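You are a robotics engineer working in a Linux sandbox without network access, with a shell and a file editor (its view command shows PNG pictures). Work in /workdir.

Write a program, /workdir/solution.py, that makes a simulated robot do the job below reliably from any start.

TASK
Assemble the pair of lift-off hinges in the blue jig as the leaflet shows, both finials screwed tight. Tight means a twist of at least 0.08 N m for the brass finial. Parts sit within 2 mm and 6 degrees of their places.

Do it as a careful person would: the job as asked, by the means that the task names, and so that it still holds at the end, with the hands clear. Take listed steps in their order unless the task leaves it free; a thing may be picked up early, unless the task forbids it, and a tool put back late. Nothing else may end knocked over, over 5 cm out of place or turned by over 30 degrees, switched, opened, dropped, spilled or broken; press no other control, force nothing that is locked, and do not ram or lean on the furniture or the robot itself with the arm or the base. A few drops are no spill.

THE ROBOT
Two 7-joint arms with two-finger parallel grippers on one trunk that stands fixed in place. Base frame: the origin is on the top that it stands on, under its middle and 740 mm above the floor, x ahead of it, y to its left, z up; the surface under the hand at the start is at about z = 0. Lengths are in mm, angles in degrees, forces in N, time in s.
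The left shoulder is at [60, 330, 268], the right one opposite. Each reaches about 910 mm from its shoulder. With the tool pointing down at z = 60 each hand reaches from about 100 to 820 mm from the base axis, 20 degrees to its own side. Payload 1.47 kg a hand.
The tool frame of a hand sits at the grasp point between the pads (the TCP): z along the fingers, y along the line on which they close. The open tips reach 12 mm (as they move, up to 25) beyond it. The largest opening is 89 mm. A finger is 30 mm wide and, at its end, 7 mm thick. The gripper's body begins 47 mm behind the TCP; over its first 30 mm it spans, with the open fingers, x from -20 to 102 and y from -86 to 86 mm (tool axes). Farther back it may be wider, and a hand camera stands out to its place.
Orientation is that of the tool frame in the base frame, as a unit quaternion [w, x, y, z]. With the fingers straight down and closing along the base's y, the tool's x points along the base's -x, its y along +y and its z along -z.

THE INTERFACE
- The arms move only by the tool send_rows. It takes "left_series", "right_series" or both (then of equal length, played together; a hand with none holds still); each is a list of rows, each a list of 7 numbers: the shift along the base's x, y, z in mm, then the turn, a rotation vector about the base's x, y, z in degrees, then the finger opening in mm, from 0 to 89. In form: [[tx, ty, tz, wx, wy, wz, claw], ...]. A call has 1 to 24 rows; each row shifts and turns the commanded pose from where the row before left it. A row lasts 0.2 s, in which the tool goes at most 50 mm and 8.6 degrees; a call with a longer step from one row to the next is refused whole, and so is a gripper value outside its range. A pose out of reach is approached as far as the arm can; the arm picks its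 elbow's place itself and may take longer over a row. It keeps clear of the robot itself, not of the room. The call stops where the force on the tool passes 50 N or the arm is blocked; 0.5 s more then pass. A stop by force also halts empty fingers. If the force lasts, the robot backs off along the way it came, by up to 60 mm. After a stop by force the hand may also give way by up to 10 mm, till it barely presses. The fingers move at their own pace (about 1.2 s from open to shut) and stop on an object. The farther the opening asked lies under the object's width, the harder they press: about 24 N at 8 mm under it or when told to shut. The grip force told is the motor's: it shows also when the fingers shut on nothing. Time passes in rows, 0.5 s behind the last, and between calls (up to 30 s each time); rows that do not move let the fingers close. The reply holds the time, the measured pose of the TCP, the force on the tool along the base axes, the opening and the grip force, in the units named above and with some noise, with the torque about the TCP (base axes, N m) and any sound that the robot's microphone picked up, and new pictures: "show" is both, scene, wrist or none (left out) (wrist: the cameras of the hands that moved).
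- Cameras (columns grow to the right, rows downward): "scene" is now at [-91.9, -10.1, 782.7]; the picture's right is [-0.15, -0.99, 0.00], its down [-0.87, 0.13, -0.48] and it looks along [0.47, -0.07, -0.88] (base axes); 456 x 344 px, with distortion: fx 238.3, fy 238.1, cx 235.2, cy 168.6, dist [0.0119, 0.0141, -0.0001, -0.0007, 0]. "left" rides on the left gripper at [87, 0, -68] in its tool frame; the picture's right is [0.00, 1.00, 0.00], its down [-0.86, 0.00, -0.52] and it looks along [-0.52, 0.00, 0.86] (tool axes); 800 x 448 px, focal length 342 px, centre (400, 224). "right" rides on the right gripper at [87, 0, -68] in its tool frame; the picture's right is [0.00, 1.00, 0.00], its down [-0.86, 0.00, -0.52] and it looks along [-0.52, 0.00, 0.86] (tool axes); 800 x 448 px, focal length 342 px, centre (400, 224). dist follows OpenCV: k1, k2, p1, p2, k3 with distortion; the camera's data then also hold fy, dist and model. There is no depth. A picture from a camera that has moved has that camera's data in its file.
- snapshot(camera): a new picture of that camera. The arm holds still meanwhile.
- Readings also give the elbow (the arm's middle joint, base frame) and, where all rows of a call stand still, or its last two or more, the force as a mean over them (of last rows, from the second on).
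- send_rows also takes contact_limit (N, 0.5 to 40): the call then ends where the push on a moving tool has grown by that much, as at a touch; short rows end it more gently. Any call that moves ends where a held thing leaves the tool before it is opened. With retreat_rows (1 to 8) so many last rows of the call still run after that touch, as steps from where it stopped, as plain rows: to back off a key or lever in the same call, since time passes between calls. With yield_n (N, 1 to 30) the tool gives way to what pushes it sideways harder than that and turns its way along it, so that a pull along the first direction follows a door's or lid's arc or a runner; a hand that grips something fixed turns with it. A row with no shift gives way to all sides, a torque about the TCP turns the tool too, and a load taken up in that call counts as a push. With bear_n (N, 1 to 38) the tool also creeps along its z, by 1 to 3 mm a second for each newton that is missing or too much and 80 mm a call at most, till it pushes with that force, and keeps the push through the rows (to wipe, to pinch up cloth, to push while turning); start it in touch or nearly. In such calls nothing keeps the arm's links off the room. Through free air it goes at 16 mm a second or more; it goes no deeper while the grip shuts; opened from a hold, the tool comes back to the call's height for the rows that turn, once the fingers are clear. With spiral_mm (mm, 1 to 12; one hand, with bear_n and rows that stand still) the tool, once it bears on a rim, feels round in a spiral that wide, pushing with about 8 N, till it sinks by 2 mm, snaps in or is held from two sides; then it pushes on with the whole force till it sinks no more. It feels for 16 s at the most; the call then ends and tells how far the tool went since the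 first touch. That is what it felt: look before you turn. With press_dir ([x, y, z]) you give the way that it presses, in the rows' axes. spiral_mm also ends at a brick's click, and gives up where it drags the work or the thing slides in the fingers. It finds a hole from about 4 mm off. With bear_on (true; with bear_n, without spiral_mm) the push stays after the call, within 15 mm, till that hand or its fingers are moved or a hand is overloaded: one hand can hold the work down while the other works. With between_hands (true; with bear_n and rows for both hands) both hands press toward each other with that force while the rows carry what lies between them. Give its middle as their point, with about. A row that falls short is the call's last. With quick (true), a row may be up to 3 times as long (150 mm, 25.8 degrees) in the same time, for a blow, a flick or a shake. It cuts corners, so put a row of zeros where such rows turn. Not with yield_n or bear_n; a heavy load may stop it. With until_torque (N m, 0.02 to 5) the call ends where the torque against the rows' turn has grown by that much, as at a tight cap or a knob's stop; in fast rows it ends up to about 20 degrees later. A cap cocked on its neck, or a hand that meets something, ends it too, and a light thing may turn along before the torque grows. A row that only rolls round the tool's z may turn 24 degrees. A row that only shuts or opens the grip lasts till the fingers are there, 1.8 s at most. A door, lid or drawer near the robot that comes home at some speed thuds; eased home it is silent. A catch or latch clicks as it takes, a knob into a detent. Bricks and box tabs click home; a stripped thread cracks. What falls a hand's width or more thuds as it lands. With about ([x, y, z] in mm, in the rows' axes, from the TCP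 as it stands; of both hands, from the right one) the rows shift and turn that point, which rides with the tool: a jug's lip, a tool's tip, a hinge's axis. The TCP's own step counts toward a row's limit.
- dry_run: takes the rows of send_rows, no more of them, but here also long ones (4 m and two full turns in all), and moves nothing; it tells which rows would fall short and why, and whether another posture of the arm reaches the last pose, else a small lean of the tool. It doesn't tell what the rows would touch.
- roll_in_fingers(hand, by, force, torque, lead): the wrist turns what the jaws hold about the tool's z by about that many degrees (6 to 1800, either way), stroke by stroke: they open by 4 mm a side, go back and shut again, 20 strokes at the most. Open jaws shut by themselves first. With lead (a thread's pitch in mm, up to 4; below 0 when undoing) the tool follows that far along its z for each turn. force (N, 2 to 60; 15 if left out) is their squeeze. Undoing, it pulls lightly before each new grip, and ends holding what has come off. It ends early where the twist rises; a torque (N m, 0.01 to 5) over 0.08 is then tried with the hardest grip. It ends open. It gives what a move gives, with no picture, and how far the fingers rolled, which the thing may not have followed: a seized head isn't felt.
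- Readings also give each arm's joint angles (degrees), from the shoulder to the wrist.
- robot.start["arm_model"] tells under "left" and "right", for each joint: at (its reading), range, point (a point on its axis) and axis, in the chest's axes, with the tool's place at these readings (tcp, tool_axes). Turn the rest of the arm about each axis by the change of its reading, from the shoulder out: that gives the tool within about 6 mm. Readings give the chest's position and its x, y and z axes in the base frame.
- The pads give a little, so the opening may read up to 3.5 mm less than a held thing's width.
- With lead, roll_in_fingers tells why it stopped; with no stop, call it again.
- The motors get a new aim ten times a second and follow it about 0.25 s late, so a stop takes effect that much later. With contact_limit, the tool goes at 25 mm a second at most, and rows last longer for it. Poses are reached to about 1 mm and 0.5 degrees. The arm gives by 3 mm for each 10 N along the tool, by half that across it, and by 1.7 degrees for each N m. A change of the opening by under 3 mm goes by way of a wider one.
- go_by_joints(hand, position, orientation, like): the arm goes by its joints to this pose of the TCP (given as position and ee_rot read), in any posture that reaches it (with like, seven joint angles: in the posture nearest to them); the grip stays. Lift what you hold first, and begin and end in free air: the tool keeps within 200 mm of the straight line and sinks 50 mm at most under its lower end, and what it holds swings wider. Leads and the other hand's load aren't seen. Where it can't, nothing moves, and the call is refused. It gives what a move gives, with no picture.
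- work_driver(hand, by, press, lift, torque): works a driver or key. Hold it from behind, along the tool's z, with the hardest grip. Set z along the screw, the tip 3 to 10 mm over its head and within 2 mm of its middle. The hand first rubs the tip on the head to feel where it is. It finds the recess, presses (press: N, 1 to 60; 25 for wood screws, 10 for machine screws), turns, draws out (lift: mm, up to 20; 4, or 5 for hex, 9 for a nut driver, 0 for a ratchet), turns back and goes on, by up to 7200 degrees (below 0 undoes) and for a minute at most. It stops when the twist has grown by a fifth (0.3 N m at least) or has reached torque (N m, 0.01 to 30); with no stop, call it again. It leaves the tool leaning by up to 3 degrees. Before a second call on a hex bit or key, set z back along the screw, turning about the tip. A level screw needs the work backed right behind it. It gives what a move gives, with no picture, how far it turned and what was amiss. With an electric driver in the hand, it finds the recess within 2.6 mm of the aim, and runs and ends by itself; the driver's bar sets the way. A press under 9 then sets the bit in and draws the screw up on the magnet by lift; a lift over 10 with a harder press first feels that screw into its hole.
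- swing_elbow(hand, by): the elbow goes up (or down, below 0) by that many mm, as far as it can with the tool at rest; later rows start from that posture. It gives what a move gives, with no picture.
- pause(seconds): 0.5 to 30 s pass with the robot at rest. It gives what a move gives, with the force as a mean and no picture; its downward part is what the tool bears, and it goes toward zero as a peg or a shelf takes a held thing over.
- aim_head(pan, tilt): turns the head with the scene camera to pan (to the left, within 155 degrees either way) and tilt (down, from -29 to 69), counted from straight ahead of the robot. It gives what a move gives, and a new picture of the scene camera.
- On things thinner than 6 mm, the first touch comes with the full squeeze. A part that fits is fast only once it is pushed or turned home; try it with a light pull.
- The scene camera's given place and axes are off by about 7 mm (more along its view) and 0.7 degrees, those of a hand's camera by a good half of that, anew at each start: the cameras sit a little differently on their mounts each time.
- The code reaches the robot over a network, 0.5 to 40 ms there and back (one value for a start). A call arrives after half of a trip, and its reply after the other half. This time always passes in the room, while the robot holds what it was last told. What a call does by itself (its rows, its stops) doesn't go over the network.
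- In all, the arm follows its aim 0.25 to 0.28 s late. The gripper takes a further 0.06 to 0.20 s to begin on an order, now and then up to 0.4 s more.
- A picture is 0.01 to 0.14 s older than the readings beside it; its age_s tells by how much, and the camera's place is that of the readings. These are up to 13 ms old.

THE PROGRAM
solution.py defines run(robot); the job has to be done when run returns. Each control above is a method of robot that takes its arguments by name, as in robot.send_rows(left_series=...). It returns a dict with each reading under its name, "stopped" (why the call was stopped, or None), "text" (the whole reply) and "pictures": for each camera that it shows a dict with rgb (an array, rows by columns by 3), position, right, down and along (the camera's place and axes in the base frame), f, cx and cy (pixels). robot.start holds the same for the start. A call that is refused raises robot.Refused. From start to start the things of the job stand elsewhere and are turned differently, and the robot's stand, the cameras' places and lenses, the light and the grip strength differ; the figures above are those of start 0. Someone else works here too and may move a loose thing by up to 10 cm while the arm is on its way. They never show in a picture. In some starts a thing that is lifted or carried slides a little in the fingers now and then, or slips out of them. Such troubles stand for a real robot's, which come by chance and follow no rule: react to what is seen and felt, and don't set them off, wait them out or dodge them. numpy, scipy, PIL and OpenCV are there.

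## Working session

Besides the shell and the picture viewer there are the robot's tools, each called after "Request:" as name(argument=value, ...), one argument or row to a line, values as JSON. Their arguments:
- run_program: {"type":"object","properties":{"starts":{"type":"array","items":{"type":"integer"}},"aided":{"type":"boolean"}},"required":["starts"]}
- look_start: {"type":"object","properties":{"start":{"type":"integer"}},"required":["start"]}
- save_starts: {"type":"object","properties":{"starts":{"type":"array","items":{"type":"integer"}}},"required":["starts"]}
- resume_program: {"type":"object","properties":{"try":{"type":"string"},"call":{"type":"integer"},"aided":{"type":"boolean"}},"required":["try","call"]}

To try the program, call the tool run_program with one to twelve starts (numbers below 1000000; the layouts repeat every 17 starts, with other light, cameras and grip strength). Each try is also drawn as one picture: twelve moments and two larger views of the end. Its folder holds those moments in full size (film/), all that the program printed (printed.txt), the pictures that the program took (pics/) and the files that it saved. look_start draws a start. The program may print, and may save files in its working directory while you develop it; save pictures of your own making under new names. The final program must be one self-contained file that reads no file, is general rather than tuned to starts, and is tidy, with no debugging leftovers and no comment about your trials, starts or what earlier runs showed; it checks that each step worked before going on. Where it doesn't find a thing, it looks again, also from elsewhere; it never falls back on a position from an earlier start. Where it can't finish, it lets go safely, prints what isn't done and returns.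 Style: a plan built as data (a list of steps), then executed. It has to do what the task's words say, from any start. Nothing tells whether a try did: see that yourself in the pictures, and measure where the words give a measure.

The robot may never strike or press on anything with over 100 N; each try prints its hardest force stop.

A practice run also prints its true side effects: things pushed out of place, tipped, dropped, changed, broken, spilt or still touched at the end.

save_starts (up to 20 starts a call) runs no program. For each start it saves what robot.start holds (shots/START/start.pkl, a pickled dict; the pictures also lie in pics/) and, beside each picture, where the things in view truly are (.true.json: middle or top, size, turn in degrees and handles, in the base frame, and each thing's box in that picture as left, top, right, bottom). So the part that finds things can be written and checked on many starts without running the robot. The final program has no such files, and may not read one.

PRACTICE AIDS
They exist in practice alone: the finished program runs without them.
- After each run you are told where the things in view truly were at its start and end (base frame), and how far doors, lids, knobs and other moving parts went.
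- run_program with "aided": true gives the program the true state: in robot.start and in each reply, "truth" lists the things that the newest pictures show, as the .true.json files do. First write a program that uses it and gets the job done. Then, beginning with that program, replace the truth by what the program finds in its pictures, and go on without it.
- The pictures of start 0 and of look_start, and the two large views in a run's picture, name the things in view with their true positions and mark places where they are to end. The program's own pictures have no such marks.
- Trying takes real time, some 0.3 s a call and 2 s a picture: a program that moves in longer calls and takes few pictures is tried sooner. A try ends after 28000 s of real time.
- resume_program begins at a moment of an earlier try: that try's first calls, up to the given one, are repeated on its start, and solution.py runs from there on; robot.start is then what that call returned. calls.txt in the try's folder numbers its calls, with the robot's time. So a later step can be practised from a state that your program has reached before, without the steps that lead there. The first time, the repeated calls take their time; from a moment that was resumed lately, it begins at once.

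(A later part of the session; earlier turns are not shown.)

```bash
cd /workdir; cat src/60_bench.py src/70_crew.py
```

```text
# ---------------------------------------------------------------- what stands on the table

# A part's place in the jig: its yaw at the left station, its height, and how far above that it begins to enter.
PLACES = {"frame leaf": (90, 10, 18), "pin": (0, 22, 35), "ring": (0, 57, 41), "door leaf": (-90, 10, 35),
          "finial": (0, 105, 4)}
# Where a part is first looked for, on the jig's left: its yaw, its middle, and how far round that it may lie.
STORES = {"frame leaf": (90, (20, 239, 58), 0), "pin": (0, (-85, 195, 46), 0), "ring": (0, (-85, 240, 27), 75),
          "door leaf": (-90, (20, 330, 58), 900), "finial": (0, (0, 240, 13), 900)}
LOOSE = ("finial", "door leaf")
HOLDERS = (("rack", rack_shape, (20, 280, 0)), ("block", block_shape, (-85, 240, 0)))
LEAFLET_MIDDLE, LEAFLET_LEAN = (230, 0, 134), 29.5
PATCH = vec(-290, -470, 0), vec(190, 470, 0)      # the corners of this job's patch of the table, from the jig
FREE_TOP = vec(-400, -590, 0), vec(380, 470, 0)   # the same for all of the table on which a part can roll about
KEEP_CLEAR = (((390, -700, 0), (490, 700, 500)),                                      # the wall
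              ((-420, 470, 0), (390, 900, 45)), ((-420, 670, 0), (390, 900, 200)),    # the neighbours' things
              ((-420, -680, 0), (390, -900, 200)))
CONVINCING = 0.42                                 # the least merit at which a part counts as found
FAINT, PLAIN = 0.38, 0.48                         # the supports at which an assembled part may be, and is, still there


def name_of(kind, side):
    return f"{HANDS[side < 0]} {kind}"


class Part(Body):
    def __init__(self, kind, side, jig):
        (yaw, height, self.entry), (store_yaw, store, self.scatter) = PLACES[kind], STORES[kind]
        self.side, self.goal = side, jig @ Pose(turn(Z, side * yaw), (0, side * STATION, height))
        self.store = jig @ Pose(turn(Z, side * store_yaw), vec(1, side, 1) * store) @ Pose(None, -SHAPES[kind].middle)
        super().__init__(kind, SHAPES[kind], self.store)
        self.name = name_of(kind, side)
        self.sure, self.done = False, False      # whether its pose is known, and whether it is assembled
        self.failures, self.misses = 0, 0        # how often a step with it went wrong, and how often it did not enter
        self.fumbles = collections.Counter()     # how often each sort of grasp was tried where it lies

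    def ways_in_store(self):
        """Its poses in its holder. A pin that has fallen back into its hole may lean there, to any side."""
        hole = Pose(None, (0, 0, 8))
        leans = itertools.product((4, 8), range(0, 360, 20)) if self.kind == "pin" else ()
        return [self.store] + [self.store @ hole @ Pose(turn(turn(Z, bearing) @ X, lean)) @ hole.inv()
                               for lean, bearing in leans]

    def off_goal(self):
        """How far it is from its place: aside and in height (mm), and in angle (degrees)."""
        shift = self.middle - self.goal.at(self.shape.middle)
        yaw, _, tilt = map(angle_between, self.pose.R.T, self.goal.R.T)
        if self.kind in ("pin", "ring"):
            tilt = min(tilt, 180 - tilt)
        return norm(shift[:2]), shift[2], max(tilt, yaw) if "leaf" in self.kind else tilt


class Bench:
    def __init__(self):
        self.table = Body("table", solid([((-200, -900, -40), (800, 900, 0))]), Pose())
        self.posts = [Body("robot", solid(rods=[(0, 70, 50), (0, 350, 42)]), Pose())]
        self.posts += [Body("robot", solid(rods=[(0, 14, 65), (0, 330, 51)]), Pose(None, SHOULDER * (1, side, 0)))
                       for side in SIDES]
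        self.jig, self.fixtures, self.leaflet, self.limits, self.parts = Pose(None, (300, 0, 0)), [], [], [], {}

    def known(self, but=None):
        return [*self.posts, *self.fixtures, *self.leaflet, *(part for part in self.parts.values() if part is not but)]

    def obstacles(self, but=None):
        return self.known(but) + self.limits

    def hinges(self):
        """The two hinges as they will stand in the end."""
        return [part.moved(part.goal) for part in self.parts.values()]

    def set_leaflet(self, pose):
        self.leaflet = [Body("leaflet", solid([((0, -212, -6), (170, 212, 297))]), pose)]

    def glimpse_jig(self, view):
        """Finds the jig roughly. The leaflet behind it, the wall and the neighbours' patches are kept clear of."""
        search = Search("jig", [view], self.posts)
        for spot in search.spots((100, -500, 12), (600, 500, 12), 5)[:1]:
            pose = search.standing(spot, (30, 30), 80, np.eye(3))[0]
            self.jig = Pose(pose.R, pose.p * (1, 1, 0))
            R = self.jig.R @ turn(Y, LEAFLET_LEAN)
            self.set_leaflet(Pose(R, self.jig.at(LEAFLET_MIDDLE) - R @ SHAPES["leaflet"].middle))
            self.limits = [Body("limit", solid([zone]), Pose(None, self.jig.p)) for zone in KEEP_CLEAR]
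            return True
        return False

    def measure_fixtures(self, views):
        """Fits the jig, the racks and the blocks, and with them the hand cameras' places on their mounts."""
        layout = [("jig", SHAPES["jig"], vec(0, 0, 0))]
        layout += [(kind, shape(side), place * vec(1, side, 1)) for kind, shape, place in HOLDERS for side in SIDES]
        plates, calibrations = Shape(), list(dict.fromkeys(view.calibration for view in views))
        for _, shape, place in layout:
            plates.box(*(shape.boxes[0] + place), "top")

        def fitted(pose, mounts, reaches):
            for calibration, mount in zip(calibrations, mounts):
                calibration.mount = mount
            whole = Body("jig", plates, Pose(pose.R, pose.p * (1, 1, 0)), FLAT)
            fit([whole], views, reaches, calibrations=calibrations, spacing=5)
            bodies = [Body(kind, shape, whole.pose @ Pose(None, place), np.divide(FLAT, 5))
                      for kind, shape, place in layout]
            fit(bodies, views, (3, 2, 2), calibrations=calibrations, spacing=3)
            support = np.mean([body.support for body in bodies])
            return support, bodies, [calibration.mount for calibration in calibrations]

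        search = Search("jig", views, self.posts)
        rough = search.standing(self.jig.at(search.shape.middle), (40, 40), 10, self.jig.R)[0]
        best = fitted(rough, np.zeros((2, 6)), (16, 12, 8, 6, 4))
        for shift in (5 * Y, -5 * Y, 5 * X, -5 * X, 12 * Y, -12 * Y):
            again = fitted(best[1][0].pose.shifted(shift), np.divide(best[2], 2), (12, 8, 6, 4))
            best = max(best, again, key=lambda result: result[0])
        support, self.fixtures, _ = fitted(best[1][0].pose, best[2], (3,))
        self.jig = self.fixtures[0].pose
        if support < 0.55:
            raise Trouble("the pictures do not show the jig clearly")

    def measure_leaflet(self, views, scene):
        def fitted(pose):
            sheet = Body("leaflet", SHAPES["leaflet"], pose, (10, 10, 0.3, 0.05, 0.05, 2), Pose(None, pose.p))
            fit([sheet], views, (20, 14, 8, 4, 2), spacing=5)
            return sheet

        middle, axes = self.jig.at(LEAFLET_MIDDLE), self.jig.R @ turn(Y, LEAFLET_LEAN)
        rough = [Search("leaflet", seen, self.posts).standing(middle, (110, 220), 20, axes)[0]
                 for seen in ([scene], [scene, *views])]
        shifts = list(itertools.product((0, -25, 25), (0, -12, 12, -30, 30), (0,)))
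        sheets = [fitted(pose.shifted(shift)) for pose in rough for shift in shifts]
        self.set_leaflet(max(sheets, key=lambda sheet: sheet.support).pose)

    def list_parts(self, views):
        self.parts = {}
        for kind in PLACES:
            for side in SIDES:
                part = self.parts[kind, side] = Part(kind, side, self.jig)
                part.sure = self.recognise(part, views, [] if part.scatter else [part.store], part.middle, part.scatter)
            left, right = self.parts[kind, 1], self.parts[kind, -1]
            if left.middle[1] < right.middle[1]:
                left.pose, left.sure, right.pose, right.sure = right.pose, right.sure, left.pose, left.sure

    def stack(self, side):
        """What is assembled at a station, from the bottom up."""
        return [part for part in self.parts.values() if part.side == side and part.done]

    def fit_parts(self, parts, views, slack, screens=()):
        """The parts fitted to pictures. Each is told how well these bear it out."""
        bodies, screens = [part.moved(part.pose, slack) for part in parts], [*self.fixtures[:1], *screens]
        fit(bodies, views, (6, 4, 2, 2), screens, spacing=1.5)
        for part, body in zip(parts, bodies):
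            part.support = body.support * has_its_colour(body, views, bodies + screens)
        return bodies

    def measure_hinge(self, side, views, screens=()):
        """Fits what is assembled at a station, where it has a little play. Returns how far its top stands aside."""
        stack = self.stack(side)
        if not stack:
            return np.zeros(3)
        bodies = self.fit_parts(stack, views, (0.5, 0.5, 0.01, 0.01, 0.01, 1), screens)
        shown = [body.pose.p - part.goal.p for part, body in zip(stack, bodies)
                 if part.support > 0.45 and part.kind != "ring"]
        aside = ([stack[-1].pose.p - stack[-1].goal.p] + shown)[-1] * (1, 1, 0)
        for part in stack:
            part.pose = part.goal.shifted(aside)
        return aside

    def unseen(self, side, least):
        """The assembled parts that the last fit should have shown, and found less support for than this."""
        covered = ("pin", "ring") if self.parts["door leaf", side].done else ()
        return [part for part in self.stack(side) if part.support < least and part.kind not in covered]

    def require_hinge(self, side):
        """Takes back the assembled parts that are not seen any more."""
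        missing = self.unseen(side, FAINT)
        for part in missing:
            part.done, part.sure = False, False
        if missing:
            raise Trouble(f"the {missing[0].name} is no longer seen in its place")

    def review(self, views):
        """Finds all the loose parts anew."""
        for part in self.parts.values():
            if part.scatter and not part.done:
                part.sure = self.recognise(part, views, [part.pose], part.middle, 130)

    def recognise(self, part, views, guesses, centre, reach):
        """Seeks the part at the guessed poses, and by its colour within reach of centre. Tells whether it is found."""
        known, found = self.known(part), []
        for pose in guesses:
            middle = pose.at(part.shape.middle)
            body = Search(part.kind, views, known, middle).confirm(pose, (1, 1, 1, 0.5, 0.5, 1))
            if body.merit > CONVINCING and norm(body.middle - middle) < 5:
                found.append((body.merit + 0.03, body))
                centre, reach = middle, min(reach, 1.5 * part.shape.length) * (middle[2] < 40)
        corners = self.jig.p + (PATCH if reach > 300 else FREE_TOP)
        lo, hi = np.clip(centre - reach, *corners), np.clip(centre + reach, *corners)
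        for bottom, top in ((3, 51), (57, 123)) if reach else ():
            for spot in Search(part.kind, views, known).spots((*lo[:2], bottom), (*hi[:2], top))[:4]:
                body = Search(part.kind, views, known, spot).part_at(spot)
                found.append((body.merit, body))
            if any(merit > CONVINCING for merit, _ in found):
                break
        merit, body = max(found, key=lambda pair: pair[0], default=(0, None))
        if merit > CONVINCING:
            part.pose = body.pose
        return merit > CONVINCING


# ---------------------------------------------------------------- both arms: getting about, and looking

# The views over one half of the patch: the point looked at from the jig, the TCP's height, its yaw and its lean.
OVERVIEW = (((-40, 300), 280, 90, 25), ((-10, 130), 175, 50, 12), ((-30, 230), 170, 135, 10),
            ((-70, 200), 280, 180, 15), ((-50, 60), 260, 215, 15), ((-20, 300), 190, 255, 20))
# What is looked at, from the jig, when a part has left the patch.
OUTSKIRTS = ((300, 330, 0), (300, -300, 0), (300, -500, 0), (0, -520, 0), (-280, -500, 0),
             (-300, -140, 0), (-300, 140, 0), (-280, 430, 0), (30, 420, 0), (110, 0, 0))


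def viewpoint(target, R, height):
    """The tool's pose, with these axes and at this height, from which its camera looks at target."""
    sight, eye = R @ MOUNT.R @ vec(0, -0.15, 1), R @ MOUNT.p
    return Pose(R, target - eye + sight * (height + eye[2] - target[2]) / sight[2])


def hidden_share(part, eye, screens):
    points = part.pose.at(part.shape.skin[0][:30])
    return np.any([body.shape.hides(body.pose.local(points), body.pose.local(eye)) for body in screens], axis=0).mean()


class Crew:
    def __init__(self, robot, bench):
        self.robot, self.bench = robot, bench
        self.arms = [Arm(robot, name) for name in HANDS]

    def other(self, arm):
        return self.arms[arm is self.arms[0]]

    def holder(self, part):
        return next((arm for arm in self.arms if arm.load is part), None)

    def room(self, arm, pose, enough=15.0):
        """How far the hand and its load would stay from everything else."""
        others = [*self.bench.obstacles(arm.load), self.other(arm).hand]
        return min(body.room(others, enough) for body in arm.bodies(pose))

    def raised(self, arm, pose):
        """The pose, lifted till hand and load pass over all that stands on the table."""
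        tops = [part.heights.max() for part in self.bench.parts.values() if not self.holder(part)]
        lowest = min(body.heights.min() for body in arm.bodies(pose))
        return pose.shifted(max(max([110, *tops]) + 18 - lowest, 0) * Z)

    def route(self, arm, goal, beyond=()):
        """Rows that go up, over and down to goal, from where the arm can also reach the poses beyond; or None."""
        start, end = self.raised(arm, arm.aim), self.raised(arm, goal)
        hub, tight = vec(300, arm.side * 130, 290), ((start, self.room(arm, start)), (end, max(self.room(arm, end), 3)))

        def clear(pose):
            margin = min(10, *(room - 1 + 0.05 * norm(pose.p - near.p) for near, room in tight))
            return self.room(arm, pose, 10) >= margin

        for vias, other_way in itertools.product(([], [Pose(start.R, hub), Pose(end.R, hub)]), (False, True)):
            legs = [start, *vias, end, goal, *beyond]
            up, over, down, further = (arm.sweep(legs[:count], other_way=other_way)
                                       for count in (1, 2 + len(vias), 3 + len(vias), None))
            if all(map(clear, over[len(up):])) and arm.can_follow(further):
                return down
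        return None

    def ready(self, arm):
        """Lifts the hand over everything; empty fingers open, out of the camera's sight."""
        above = self.raised(arm, arm.aim)
        if above.p[2] > arm.aim.p[2] + 3:
            arm.move(above, 25)
        if not arm.load and arm.claw < 85:
            arm.grip(89)

    def park(self, arm):
        """Takes the hand up and out to its side, and eases the arm there."""
        outward = np.clip(430 + arm.side * self.bench.jig.p[1], 380, 520)
        place = Pose(attitude(arm.side * 90), (280, arm.side * outward, 320))
        if norm(arm.aim.step_to(place)) > 30:
            self.ready(arm)
            arm.follow(self.route(arm, place) or arm.sweep([arm.aim.shifted(max(300 - arm.aim.p[2], 0) * Z)]))
        if norm(arm.aim.step_to(place)) > 30 or np.abs(np.subtract(arm.joints, EASY_JOINTS)).max() > 60:
            arm.unwind(place)

    def make_way_for(self, arm):
        if not self.other(arm).load:
            self.park(self.other(arm))

    def reach_for(self, options):
        """The rows to the first of the options (arm, goal, poses beyond, ...) that can be reached, and that option."""
        for option in itertools.islice(options, 40):
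            arm, goal, beyond = option[:3]
            self.make_way_for(arm)
            rows = self.route(arm, goal, beyond)
            if rows:
                return rows, option
        raise Stuck("no arm finds a way there")

    def scene(self):
        """Pictures of the head's camera: as it stands, and then turned to other sides."""
        yield View(self.robot.snapshot(camera="scene")["pictures"]["scene"], Calibration())
        for pan in (0, 25, -25):
            yield View(self.robot.aim_head(pan=pan, tilt=58)["pictures"]["scene"], Calibration())

    def overview(self, veer=0.0):
        views = []
        for arm in self.arms:
            self.park(self.other(arm))
            self.ready(arm)
            for (x, y), height, yaw, lean in OVERVIEW:
                target = self.bench.jig.at((x, y * arm.side, 10))
                pose = viewpoint(target, attitude((yaw - veer) * arm.side, lean), height)
                rows = self.route(arm, pose.shifted(max(200 - norm(arm.wrist(pose)[:2]), 0) * X))
                if rows:
                    arm.follow(rows)
                    views.append(arm.look())
        return views

    def look_round(self, part, distance=150):
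        """Three views of the place where the part is thought to be, from different sides."""
        target, known = part.middle, self.bench.known(part)
        arm = min(self.arms, key=lambda arm: norm(arm.wrist(Pose(DOWN, target))) + 0.1 * norm(arm.aim.p - target))
        self.make_way_for(arm)
        self.ready(arm)
        options, views = [], []
        for yaw, lean, height in itertools.product(range(0, 360, 30), (-15, 0, 20), (100, 165, 230)):
            pose = viewpoint(target, attitude(yaw, lean), height)
            eye = pose.at(MOUNT.p)
            cost = arm.strain(pose) + abs(norm(eye - target) - distance) / 120 + 2 * hidden_share(part, eye, known)
            options.append((cost, pose, eye - target))

        def rank(option):
            return option[0] + sum(max(2 - angle_between(option[2], view.camera.p - target) / 22, 0) for view in views)

        for _ in range(3):
            options.sort(key=rank)
            rows, _ = self.reach_for((arm, pose, []) for _, pose, _ in options if self.room(arm, pose) >= 15)
            arm.follow(rows)
            views.append(arm.look())
        return views

    def side_poses(self, holder):
        """Poses from which the other hand sees a held part, best along the line on which the fingers shut."""
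        arm, part, options = self.other(holder), holder.load, []
        screens = [holder.hand, *(body for body in self.bench.known(part) if body.gap(part.middle) < 120)]
        own_sight = unit(holder.pose.at(MOUNT.p) - part.middle)
        stances = itertools.product(range(0, 360, 20), (45, 60), range(0, 360, 45), (140, 180, 215))
        for bearing, slope, roll, distance in stances:
            R = turn(Z, bearing) @ turn(Y, slope) @ attitude(roll)
            pose = Pose(R, part.middle - R @ (55, 0, distance))
            cost, eye = arm.strain(pose), pose.at(MOUNT.p)
            if cost < 1.2:
                sight = unit(eye - part.middle)
                cost += 3 * hidden_share(part, eye, screens)
                cost += (sight @ own_sight) ** 2 - 0.6 * abs(sight @ holder.pose.R[:, 1])
                options.append((cost + distance / 200 + 0.2 * part.failures * RANDOM.random(), pose))
        return (pose for _, pose in sorted(options, key=lambda option: option[0]) if self.room(arm, pose) >= 15)

    def side_view(self, holder):
        arm = self.other(holder)
        self.ready(arm)
        arm.follow(self.reach_for((arm, pose, []) for pose in self.side_poses(holder))[0])
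        view = arm.look()
        self.park(arm)
        return view

    def find(self, part):
        """Looks for a part where it was last, then all over the patch, then wherever it can have rolled."""
        last = part.pose
        part.sure = (self.find_near(part, 130) or self.find_on_patch(part, 0)
                     or self.find_afar(part) or self.find_on_patch(part, 25))
        if not part.sure:
            part.pose = last
            raise Trouble(f"the {part.name} is nowhere to be seen")

    def find_on_patch(self, part, veer):
        views = self.overview(veer)
        return self.bench.recognise(part, views, [part.store], part.middle, 1000) and self.find_near(part, 40)

    def find_afar(self, part):
        for spot in sorted(self.bench.jig.at(OUTSKIRTS), key=lambda spot: norm(spot - part.middle)):
            with contextlib.suppress(Stuck):
                views = self.look_round(part.moved(Pose(None, spot)), 280)
                if self.bench.recognise(part, views, [], spot, 200) and self.find_near(part, 40):
                    return True
        return False

    def find_near(self, part, reach):
        try:
            views, guesses = self.look_round(part), [part.pose]
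        except Stuck:
            return False
        if norm((part.pose.p - part.goal.p)[:2]) < 30:
            aside = self.bench.measure_hinge(part.side, views, [part])
            guesses += [part.goal.shifted(aside + height * Z) for height in range(0, min(part.entry, 18) + 1, 4)]
        if norm((part.pose.p - part.store.p)[:2]) < 30 and not part.scatter:
            guesses += part.ways_in_store()
        return self.bench.recognise(part, views, guesses, part.middle, reach)
```

```bash
cd /workdir; cat src/80_job.py
```

```text
# ---------------------------------------------------------------- handling the parts

TIGHT = 0.12                                    # N m, with a margin over the twist that is asked for
DETOUR = {FIT: 0, PASS: 3, STAND: 6, SHIFT: 10, PUSH: 12}
IN_FINGERS = (3, 0.1, 0.05, 0.1, 0.05, 0.1)     # the slack of a part that has not slid, in the tool's axes
SLID = (1.5, 0.3, 5, 1, 10, 1)                  # the same for one that has: it sinks and tips
TRIES = 14                                      # for each step


def pads(width):
    """The middle of the pads' ends, in the tool's axes."""
    return Pose(None, (0, 0, tip_reach(width) - 8))


def settled(planned, seen, width):
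    """A hold as shutting fingers leave it: centred and squared by them, and otherwise as seen."""
    slide = pads(width).step_to(seen @ planned.inv() @ pads(width)) * (1, 0, 1, 0, 1, 0)
    return pads(width).nudged(slide) @ pads(width).inv() @ planned


class Job:
    def __init__(self, robot):
        self.robot, self.bench = robot, Bench()
        self.crew, self.stuck = Crew(robot, self.bench), False

    # Taking hold

    def station_poses(self, arm, part, hold):
        """The tool's poses that put a part so held in its place, the fingers astride the plates; the best first."""
        tools = [part.goal @ Pose(turn(Z, spin)) @ hold.inv() for spin in ((0,) if "leaf" in part.kind else (90, 270))]
        return sorted(tools, key=arm.strain)

    def ways_to_take(self, part, grasps, others):
        """The ranks, arms and grasps that there is room for; the best first."""
        options, ways = [], []
        for grasp in grasps:
            rank = DETOUR[grasp.use] + 4 * part.fumbles[grasp.use] + grasp.cost + 0.4 * part.failures * RANDOM.random()
            ranks = [(rank + arm.strain(grasp.tool) + norm(arm.wrist(grasp.tool)) / 500
                      + (grasp.use == FIT and arm.strain(self.station_poses(arm, part, grasp.hold)[0])), arm)
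                     for arm in self.crew.arms]
            options.append((min(rank for rank, _ in ranks), ranks, grasp))
        for _, ranks, grasp in sorted(options, key=lambda option: option[0]):
            room = len(ways) < 60 and grasp.room(part, others)
            ways += [(rank + 5 / room, arm, grasp) for rank, arm in ranks if room]
        return sorted(ways, key=lambda way: way[0])

    def approach(self, part, worst):
        """Brings a hand over the best grasp. Returns the arm and the grasp."""
        others = self.bench.obstacles(part)
        ways = self.ways_to_take(part, [grasp for grasp in useful_grasps(part) if grasp.use <= worst], others)
        if worst == PUSH and (not ways or ways[0][0] > DETOUR[SHIFT] + 2):
            ways += self.ways_to_take(part, TightSpot(part, others, self.crew.arms).grasps(), others)
        ways.sort(key=lambda way: way[0])
        part.fumbles.update(grasp.use for _, _, grasp in ways[:1])

        def options():
            for _, arm, grasp in ways:
                arm.claw = grasp.opening
                yield arm, grasp.above(HOVER), [grasp.tool], grasp

        rows, (arm, _, _, grasp) = self.crew.reach_for(options())
        arm.grip(grasp.opening)
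        arm.go(rows)
        return arm, grasp

    def look_again(self, arm, part):
        """Checks from above a part that it is still there. Returns the small move that the picture adds to its pose."""
        view, known = arm.look(), self.bench.known(part)
        if view.sees(part.pose.at(part.shape.skin[0]), known).mean() < 0.4:
            return Pose()
        seen = Search(part.kind, [view], known, part.middle).confirm(part.pose, FLAT)
        if seen.merit < 0.35 or norm(seen.middle - part.middle) > 4:
            raise Trouble(f"the {part.name} is not where it was")
        return seen.pose @ part.pose.inv()

    def take(self, part, worst=PUSH):
        """Shuts a hand on the part where it lies, or pushes it to where that can be done. Returns the arm."""
        arm, grasp = self.approach(part, worst)
        part.sure, change = False, self.look_again(arm, part)
        grasp.tool, part.pose = Pose(grasp.tool.R, change.at(grasp.tool.p)), change @ grasp.part_pose
        hand = Body("hand", hand_shape(round(grasp.width)), grasp.above(-3))
        grazing = grasp.use in (PASS, STAND, SHIFT) and hand.room([self.bench.table, *self.bench.fixtures]) < -0.5
        arm.creep(grasp.above(18), 0.8)
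        arm.creep(grasp.above(6), 0.4)
        if arm.feel(grasp.above(-4 * grazing), 6, 1.5):
            if arm.pose.p[2] > grasp.tool.p[2] + 4:
                raise Trouble(f"the fingers met something on their way to the {part.name}")
            arm.move(arm.aim.shifted(0.6 * (tip_reach(grasp.width) - tip_reach(grasp.opening)) * Z))
        if grasp.use == PUSH:
            arm.feel(arm.aim.shifted(grasp.stroke), 12, 3)
            part.pose = part.pose.shifted(arm.pose.p - grasp.tool.p)
            arm.move(arm.aim.shifted(-4 * unit(grasp.stroke)))
        else:
            self.clasp(arm, part, grasp)
        if grasp.use == FIT:
            self.check_hold(arm, [arm.look()])
        return arm

    def clasp(self, arm, part, grasp):
        arm.grip(0)
        if not max(1.5, grasp.width - 4) < arm.opening < grasp.width + 2.5:
            arm.grip(grasp.opening)
            raise Trouble(f"the fingers did not shut on the {part.name} as they should")
        arm.load, arm.use, arm.hold_width = part, grasp.use, arm.opening
        arm.hold = settled(grasp.hold, arm.pose.inv() @ part.pose, grasp.width)

    def lift(self, arm):
        """Raises the hand, and draws what it has just taken out of what that stood in."""
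        if arm.feel(arm.aim.shifted(35 * Z), 20, 5):
            self.let_go(arm)
            raise Trouble("the part does not come free")

    def pick_up(self, part):
        self.lift(self.take(part))
        part.fumbles.clear()

    def let_go(self, arm):
        arm.load = None
        arm.grip(arm.opening + 14)

    def fit_hold(self, arm, views, slack, slide=(0, 0, 0)):
        """The held part fitted to pictures, the first of them by its own hand, from a slide (x, z, tilt) on."""
        tool, (x, z, tilt) = views[0].tool, slide
        pivot = tool @ pads(arm.opening)
        slid = pivot.nudged(vec(x, 0, z, 0, tilt, 0))
        body = arm.load.moved(slid @ pivot.inv() @ tool @ arm.hold, slack, slid)
        hand = Body("hand", hand_shape(round(arm.opening), False), tool)
        fit([body], views, (6, 4, 2, 2), [hand], spacing=1.5, depth_slack=4)
        return body

    def has_slid(self, arm, view):
        return drift(arm.load.moved(view.tool @ arm.hold), view, arm.hold_view) > 0.8

    def check_hold(self, arm, views):
        """Finds how the part lies in the fingers. Its own hand's picture tells enough only if it has not slid."""
        arm.hold_view = views[0]
        if arm.load.kind == "pin" and not views[1:]:    # seen from its end, it is known better from how it was taken
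            return
        best = self.fit_hold(arm, views, SLID if views[1:] else IN_FINGERS)
        for scale in (1, 2, 3) if views[1:] else ():
            for slide in scale * np.array(list(itertools.product((0, -3, 3), (0, 3), (0, -4, 4))))[1:]:
                body = self.fit_hold(arm, views, SLID, slide)
                if body.support > best.support + 0.02:
                    best = body
            if best.support > 0.6:
                break
        if best.support > 0.4:
            arm.hold = views[0].tool.inv() @ best.pose
            arm.load.pose = arm.pose @ arm.hold

    # Turning a part upright

    def meetings(self, giver, taker):
        """Poses for both hands, and the taker's spin, at which a long part can change hands; the best first."""
        part, options = giver.load, []
        in_hand = axes_from(giver.hold.R[:, 2], Z)
        for x, swing, slope in itertools.product((300, 350), (0, 20, -20, 40, -40), (45, 30, 60)):
            R = axes_from(turn(Z, swing) @ turn(X, taker.side * (slope - 90)) @ Z, -Z) @ in_hand.T
            tool = Pose(R, vec(x, 0, 225) - R @ giver.hold.at(part.shape.middle))
            for spin in (0, 180) if "leaf" in part.kind else range(0, 360, 45):
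                grip = tool_from_above(part.kind, spin)
                taking = tool @ giver.hold @ grip
                rank = (giver.strain(tool) + taker.strain(taking) + ("leaf" in part.kind) * spin / 400
                        + taker.strain(self.station_poses(taker, part, grip.inv())[0]))
                options.append((rank + 0.2 * part.failures * RANDOM.random(), tool, taking, grip))
        for _, tool, taking, grip in sorted(options, key=lambda option: option[0]):
            hand, others = Body("hand", hand_shape(25), taking), [giver.hand.moved(tool), *self.bench.obstacles(part)]
            if self.crew.room(giver, tool) >= 15 and hand.room(others) >= 12:
                if taker.can_follow(taker.sweep([taking.nudged(vec(0, 0, -90, 0, 0, 0)), taking])):
                    yield giver, tool, [], grip

    def hand_over(self, giver):
        """The other hand takes the part by its upper end."""
        part, taker = giver.load, self.crew.other(giver)
        self.crew.park(taker)
        part.fumbles[PASS] += 1
        rows, (_, _, _, grip) = self.crew.reach_for(self.meetings(giver, taker))
        giver.go(rows)

        def behind(distance):
            return (part.pose @ grip).nudged(vec(0, 0, -distance, 0, 0, 0))

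        width = FROM_ABOVE[part.kind][2]
        taker.grip(width + 21)
        taker.go(self.crew.reach_for([(taker, behind(100), [behind(0)])])[0])
        try:
            views = [giver.look(), taker.look()]
            self.check_hold(giver, views)
            giver.grip(0)
            taker.move(behind(50), 15)
            self.check_hold(giver, [giver.look(), taker.look(), views[1]])
            giver.grip(0)
            taker.creep(behind(30), 0.8)
            taker.creep(behind(0))
            self.clasp(taker, part, Grasp(FIT, behind(0), part.pose, width, 0))
        except Trouble:
            taker.move(taker.aim.nudged(vec(0, 0, -70, 0, 0, 0)), 15)
            raise
        self.let_go(giver)
        giver.move(giver.aim.nudged(vec(0, 0, -60, 0, 0, 0)), 12)
        self.check_hold(taker, [taker.look(), giver.look()])
        self.crew.park(giver)

    def laid_down(self, arm):
        """The load, turned to rest on the table as far as the hand can lean for it, with its middle over the origin."""
        part, axis = arm.load, arm.load.pose.R[:, 2]
        upright = arm.use in (FIT, STAND) or part.kind == "ring" or part.kind == "finial" and axis[2] > 0.9
        lying = (axis + 0.2 * arm.pose.R[:, 0] * (axis @ arm.pose.R[:, 2]) * (abs(axis[2]) > 0.9)) * (1, 1, 0)
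        spin = to_rotvec(rotation_between(axis, Z * np.sign(axis[2] + (arm.use != SHIFT)) if upright else lying))
        for share in (1, 0.8, 0.6, 0.4, 0.2, 0):
            R = from_rotvec(share * spin) @ part.pose.R
            if (R @ arm.hold.R.T)[2, 2] < -0.45:
                break
        pose = Pose(R, -R @ part.shape.middle)
        lowest = min(body.heights.min() for body in arm.bodies(pose @ arm.hold.inv()))
        return part.moved(pose.shifted(-lowest * Z))

    def free_places(self, arm):
        """Tool poses that set the load down on the table with room to take it again; the best first."""
        part, bench, resting = arm.load, self.bench, self.laid_down(arm)
        others = bench.obstacles(part) + bench.hinges()
        grasps = sorted(useful_grasps(resting), key=lambda grasp: DETOUR[grasp.use] + grasp.cost)
        grasps = list(itertools.islice((grasp for grasp in grasps if grasp.room(resting, [])), 3))
        spots = bench.jig.p * (1, 1, 0) + [(x, y, 0) for x in range(-150, 151, 25) for y in range(-400, 401, 25)]
        spare = np.min([body.gap(spots + 10 * Z) for body in others], axis=0) - part.shape.length / 2
        costs = [25 / np.clip(clear, 1, 60) + norm(spot - part.middle) / 600 for spot, clear in zip(spots, spare)]
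        options = []
        for i, yaw in itertools.product([i for i in np.argsort(costs)[:60] if spare[i] > 18], range(0, 360, 30)):
            move = Pose(turn(Z, yaw), spots[i])
            later = min((taker.strain(move @ grasp.tool) for grasp in grasps for taker in self.crew.arms), default=0)
            now = arm.strain(move @ resting.pose @ arm.hold.inv())
            options.append((costs[i] + now + later + 0.4 * part.failures * RANDOM.random(), move))
        for _, move in sorted(options, key=lambda option: option[0]):
            tool, body = move @ resting.pose @ arm.hold.inv(), part.moved(move @ resting.pose)
            again = (Grasp(grasp.use, move @ grasp.tool, body.pose, grasp.width, 0) for grasp in grasps)
            if Body("hand", hand_shape(round(arm.opening + 14)), tool).room(others) >= 10:
                if not grasps or any(grasp.room(body, others) > 6 for grasp in again):
                    yield arm, tool.shifted(60 * Z), [tool]

    def free_slots(self, arm):
        """Tool poses that stand a leaf or a pin, held upright, in a holder."""
        part = arm.load
        others = [other for other in self.bench.parts.values() if other is not part]
        for side in (arm.side, -arm.side) if COLOURS[part.kind] == "steel" and arm.use == FIT else ():
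            store = self.bench.parts[part.kind, side].store
            if part.moved(store).room(others) > 5:
                tool = store @ arm.hold.inv()
                yield arm, tool.shifted(60 * Z), [tool]

    def set_down(self, arm):
        part = arm.load
        rows, (_, _, (tool,)) = self.crew.reach_for(itertools.chain(self.free_slots(arm), self.free_places(arm)))
        arm.go(rows)
        if not arm.feel(tool.shifted(6 * Z), 3.5, 4):
            arm.feel(tool.shifted(-10 * Z), 2.5, 1)
        self.let_go(arm)
        arm.feel(arm.aim.shifted(35 * Z), 7, 5)
        part.sure = False

    def fetch(self, part):
        """Gets the part into a hand, held for assembly; or returns None if it turns out to be in its place."""
        for _ in range(10):
            arm = self.crew.holder(part)
            if arm is None:
                if not part.sure:
                    self.crew.find(part)
                if self.in_place(part):
                    return None
                self.clear_station(part)
                self.pick_up(part)
            elif arm.use == FIT:
                return arm
            elif arm.use == PASS and part.fumbles[PASS] < 2:
                self.hand_over(arm)
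            else:
                self.set_down(arm)
        raise Trouble(f"the {part.name} cannot be taken as assembly needs it")

    # Assembly

    def in_place(self, part):
        aside, above, angle = part.off_goal()
        return aside < 2.5 and -2.5 < above < (6 if part.kind == "finial" else 2.5) and angle < 6

    def clear_station(self, part):
        """Takes off what comes after a part and is at its station, should the part itself have left."""
        hinge = [other for other in self.bench.parts.values() if other.side == part.side]
        for later in hinge[:hinge.index(part):-1]:
            if later.off_goal()[0] < 10:
                later.done = False
                self.make_room(later)

    def carry_to_station(self, arm):
        """Brings the part over its place. Returns the tool's pose that would put it there, and the hinge's offset."""
        part, others = arm.load, self.bench.obstacles(arm.load)
        rows, (_, _, (tool,)) = self.crew.reach_for((arm, tool.shifted((part.entry + 30) * Z), [tool])
                                                    for tool in self.station_poses(arm, part, arm.hold)
                                                    if arm.hand.moved(tool.shifted(Z)).room(others) > 0.5)
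        goal = tool @ arm.hold
        arm.go(rows)
        views = [arm.look()]
        self.bench.measure_hinge(part.side, views, [part, arm.fingers])
        if part.misses or self.has_slid(arm, views[0]) or self.bench.unseen(part.side, PLAIN):
            side_view = self.crew.side_view(arm)
            arm.grip(0)
            views = [arm.look(), side_view]
        self.check_hold(arm, views)
        aside = self.bench.measure_hinge(part.side, views, [part, arm.fingers])
        self.bench.require_hinge(part.side)
        return goal @ arm.hold.inv(), aside + turn(Z, 137 * part.misses) @ X * min(0.5 * part.misses, 1.5)

    def lower(self, arm, tool, aside):
        """Lowers the part onto its place till it rests. Tells how far short of it that is."""
        part, entering = arm.load, tool.shifted(aside + arm.load.entry * Z)
        past_plate = -3 * part.side * self.bench.jig.R[:, 1] * (part.kind in ("ring", "door leaf"))
        arm.creep(entering.shifted(17 * Z + past_plate), 0.8)
        arm.creep(entering.shifted(7 * Z + past_plate), 0.4)
        arm.creep(entering.shifted(3 * Z), 0.4)
        if part.failures < 4 and self.has_slid(arm, arm.look()):
            raise Trouble(f"the {part.name} has slid in the {arm.name} hand")
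        force = 10 if "leaf" in part.kind else 5
        if part.kind == "finial":
            arm.feel(entering.shifted(-8 * Z), force, 1)
        elif not arm.feel(entering.shifted(-8 * Z), force, 2):
            arm.feel(tool.shifted(-0.5 * Z), force, 3)
        return arm.pose.p[2] - tool.p[2]

    def withdraw(self, arm):
        part = arm.load
        part.misses += 1
        self.lift(arm)
        raise Trouble(f"the {part.name} does not enter")

    def seat(self, part):
        """Puts a part in its place. One that sticks after it has entered is let go: pulling might bring others out."""
        arm = self.fetch(part)
        if arm:
            short = self.lower(arm, *self.carry_to_station(arm))
            if short > part.entry - 6:
                self.withdraw(arm)
            self.let_go(arm)
            part.sure = False
            arm.move(arm.aim.shifted(65 * Z), 15)
            views = [arm.look()]
            goal = part.goal.shifted(self.bench.measure_hinge(part.side, views, [part]))
            search = Search(part.kind, views, self.bench.known(part), part.middle)
            seen = search.confirm(goal, (0.3, 0.3, 3, 0.1, 0.1, 1))
            part.pose = seen.pose
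            if seen.merit < CONVINCING or not self.in_place(part):
                self.crew.find(part)
        if not self.in_place(part):
            raise Trouble(f"the {part.name} is not in its place")
        part.done = True

    def screw(self, part):
        arm = self.fetch(part)
        if arm:
            short = self.lower(arm, *self.carry_to_station(arm))
            if not 1 < short < 7:
                self.withdraw(arm)
        else:
            arm = self.take(part, FIT)
        arm.load, part.sure = None, False
        for _ in range(3):
            arm.read(self.robot.roll_in_fingers(hand=arm.name, by=720, lead=1.1, torque=TIGHT))
            arm.aim, arm.claw, ending = arm.pose, arm.opening, arm.stopped or ""
            if ending:
                break
        arm.move(arm.aim.shifted(45 * Z), 15)
        self.crew.find(part)
        if self.in_place(part) and part.off_goal()[1] > 2.5 and not ending:
            arm = self.take(part, FIT)
            self.lift(arm)
            self.set_down(arm)
            raise Trouble(f"the {part.name} does not take the thread")
        if not ("rose to the torque" in ending and self.in_place(part) and part.off_goal()[1] < 2):
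            raise Trouble(f"the {part.name} is not tight")
        part.done = True

    def inspect(self, side):
        """Measures the parts that show of a finished hinge, and returns them."""
        shown = [part for part in self.bench.parts.values() if part.side == side and part.kind != "pin"]
        views = self.crew.look_round(self.bench.parts["ring", side])
        for part, body in zip(shown, self.bench.fit_parts(shown, views, (1, 1, 1, 1, 1, 2))):
            part.pose = body.pose
        return shown

    def nudge(self, finial):
        """Takes a hinge by its finial to the middle of the play that it has."""
        arm = self.take(finial, FIT)
        arm.load, target = None, arm.pose.p + finial.goal.p - finial.pose.p
        for _ in range(2):
            arm.feel(arm.aim.shifted((target - arm.pose.p) * (1, 1, 0)), 5, 1)
        self.let_go(arm)
        arm.move(arm.aim.shifted(45 * Z), 15)

    def check(self, finial):
        for allowed in (1.1, 1.4, math.inf):
            shown = self.inspect(finial.side)
            if finial.off_goal()[0] < allowed:
                break
            self.nudge(finial)
        for part in shown:
            aside, above, angle = part.off_goal()
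            if part.support < FAINT or max(aside, abs(above)) > 2 or angle > 6:
                raise Trouble(f"the {part.name} is not seen in its place")

    # Preparation

    def survey(self):
        crew, bench = self.crew, self.bench
        for arm in crew.arms:
            crew.park(arm)
        scene = next((view for view in crew.scene() if bench.glimpse_jig(view)), None)
        if scene is None:
            raise Trouble("the jig is nowhere to be seen")
        views = crew.overview()
        bench.measure_fixtures(views)
        bench.measure_leaflet(views, scene)
        bench.list_parts(views)

    def in_the_way(self, part):
        """Tells whether a loose part lies against another, or where the hinges leave too little room to take it."""
        bench, hinges = self.bench, self.bench.hinges()
        later = [body for body in bench.obstacles(part) if not isinstance(body, Part) or body.kind in LOOSE] + hinges
        rooms = (grasp.room(part, later) for _, _, grasp in self.ways_to_take(part, useful_grasps(part), later)[:10])
        neighbours = hinges + [other for other in bench.parts.values() if other is not part]
        return part.room(neighbours) < 8 or max(rooms, default=0) < 3

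    def make_room(self, part):
        for _ in range(5):
            if self.crew.holder(part):
                self.set_down(self.crew.holder(part))
            if not part.sure:
                self.crew.find(part)
            if not self.in_the_way(part) or part.failures > 6 and part.room(self.bench.hinges()) > 3:
                return
            self.pick_up(part)
        raise Trouble(f"the {part.name} stays in the way")

    def leave(self):
        for arm in self.crew.arms:
            self.crew.park(arm)

    # Working through a plan

    def attempt(self, count, step, *keys):
        """Tries a step that was tried count times before, with no other part in hand. Tells whether it worked."""
        crew, parts = self.crew, [self.bench.parts[key] for key in keys]
        try:
            for arm in crew.arms * self.stuck:
                crew.park(arm)
            for arm in crew.arms:
                if arm.load and (arm.load not in parts or count % 5 == 4):
                    self.set_down(arm)
            if count % 3 == 2 and parts and not crew.holder(parts[0]):
                self.bench.review(crew.overview())
            self.stuck = False
            getattr(self, step)(*parts)
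            return True
        except (Trouble, self.robot.Refused) as trouble:
            print(f"{step}: {trouble}")
            self.stuck = isinstance(trouble, (Stuck, self.robot.Refused))
            for part in parts:
                part.sure, part.failures = False, part.failures + 1
            return False

    def execute(self, plan):
        """Does the steps in order, going back to any whose part has left its place. Returns those left undone."""
        tries, finished = collections.Counter(), set()
        while True:
            undone = [step for step in plan
                      if step not in finished or step[0] == "seat" and not self.bench.parts[step[1]].done]
            if not undone or tries[undone[0]] == TRIES:
                return undone
            if self.attempt(tries[undone[0]], *undone[0]):
                finished.add(undone[0])
            tries[undone[0]] += 1


PLAN = [("survey",)]
PLAN += [("make_room", (kind, side)) for kind in LOOSE for side in SIDES]
PLAN += [("seat", (kind, side)) for kind in ("frame leaf", "pin", "ring", "door leaf") for side in SIDES]
PLAN += [(step, ("finial", side)) for step in ("screw", "check") for side in SIDES]


def run(robot):
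    job = Job(robot)
    undone = job.execute(PLAN) + job.execute([("leave",)])
    if undone:
        print("Not done:", ", ".join(" ".join([step, *(name_of(*key) for key in keys)]) for step, *keys in undone))
```

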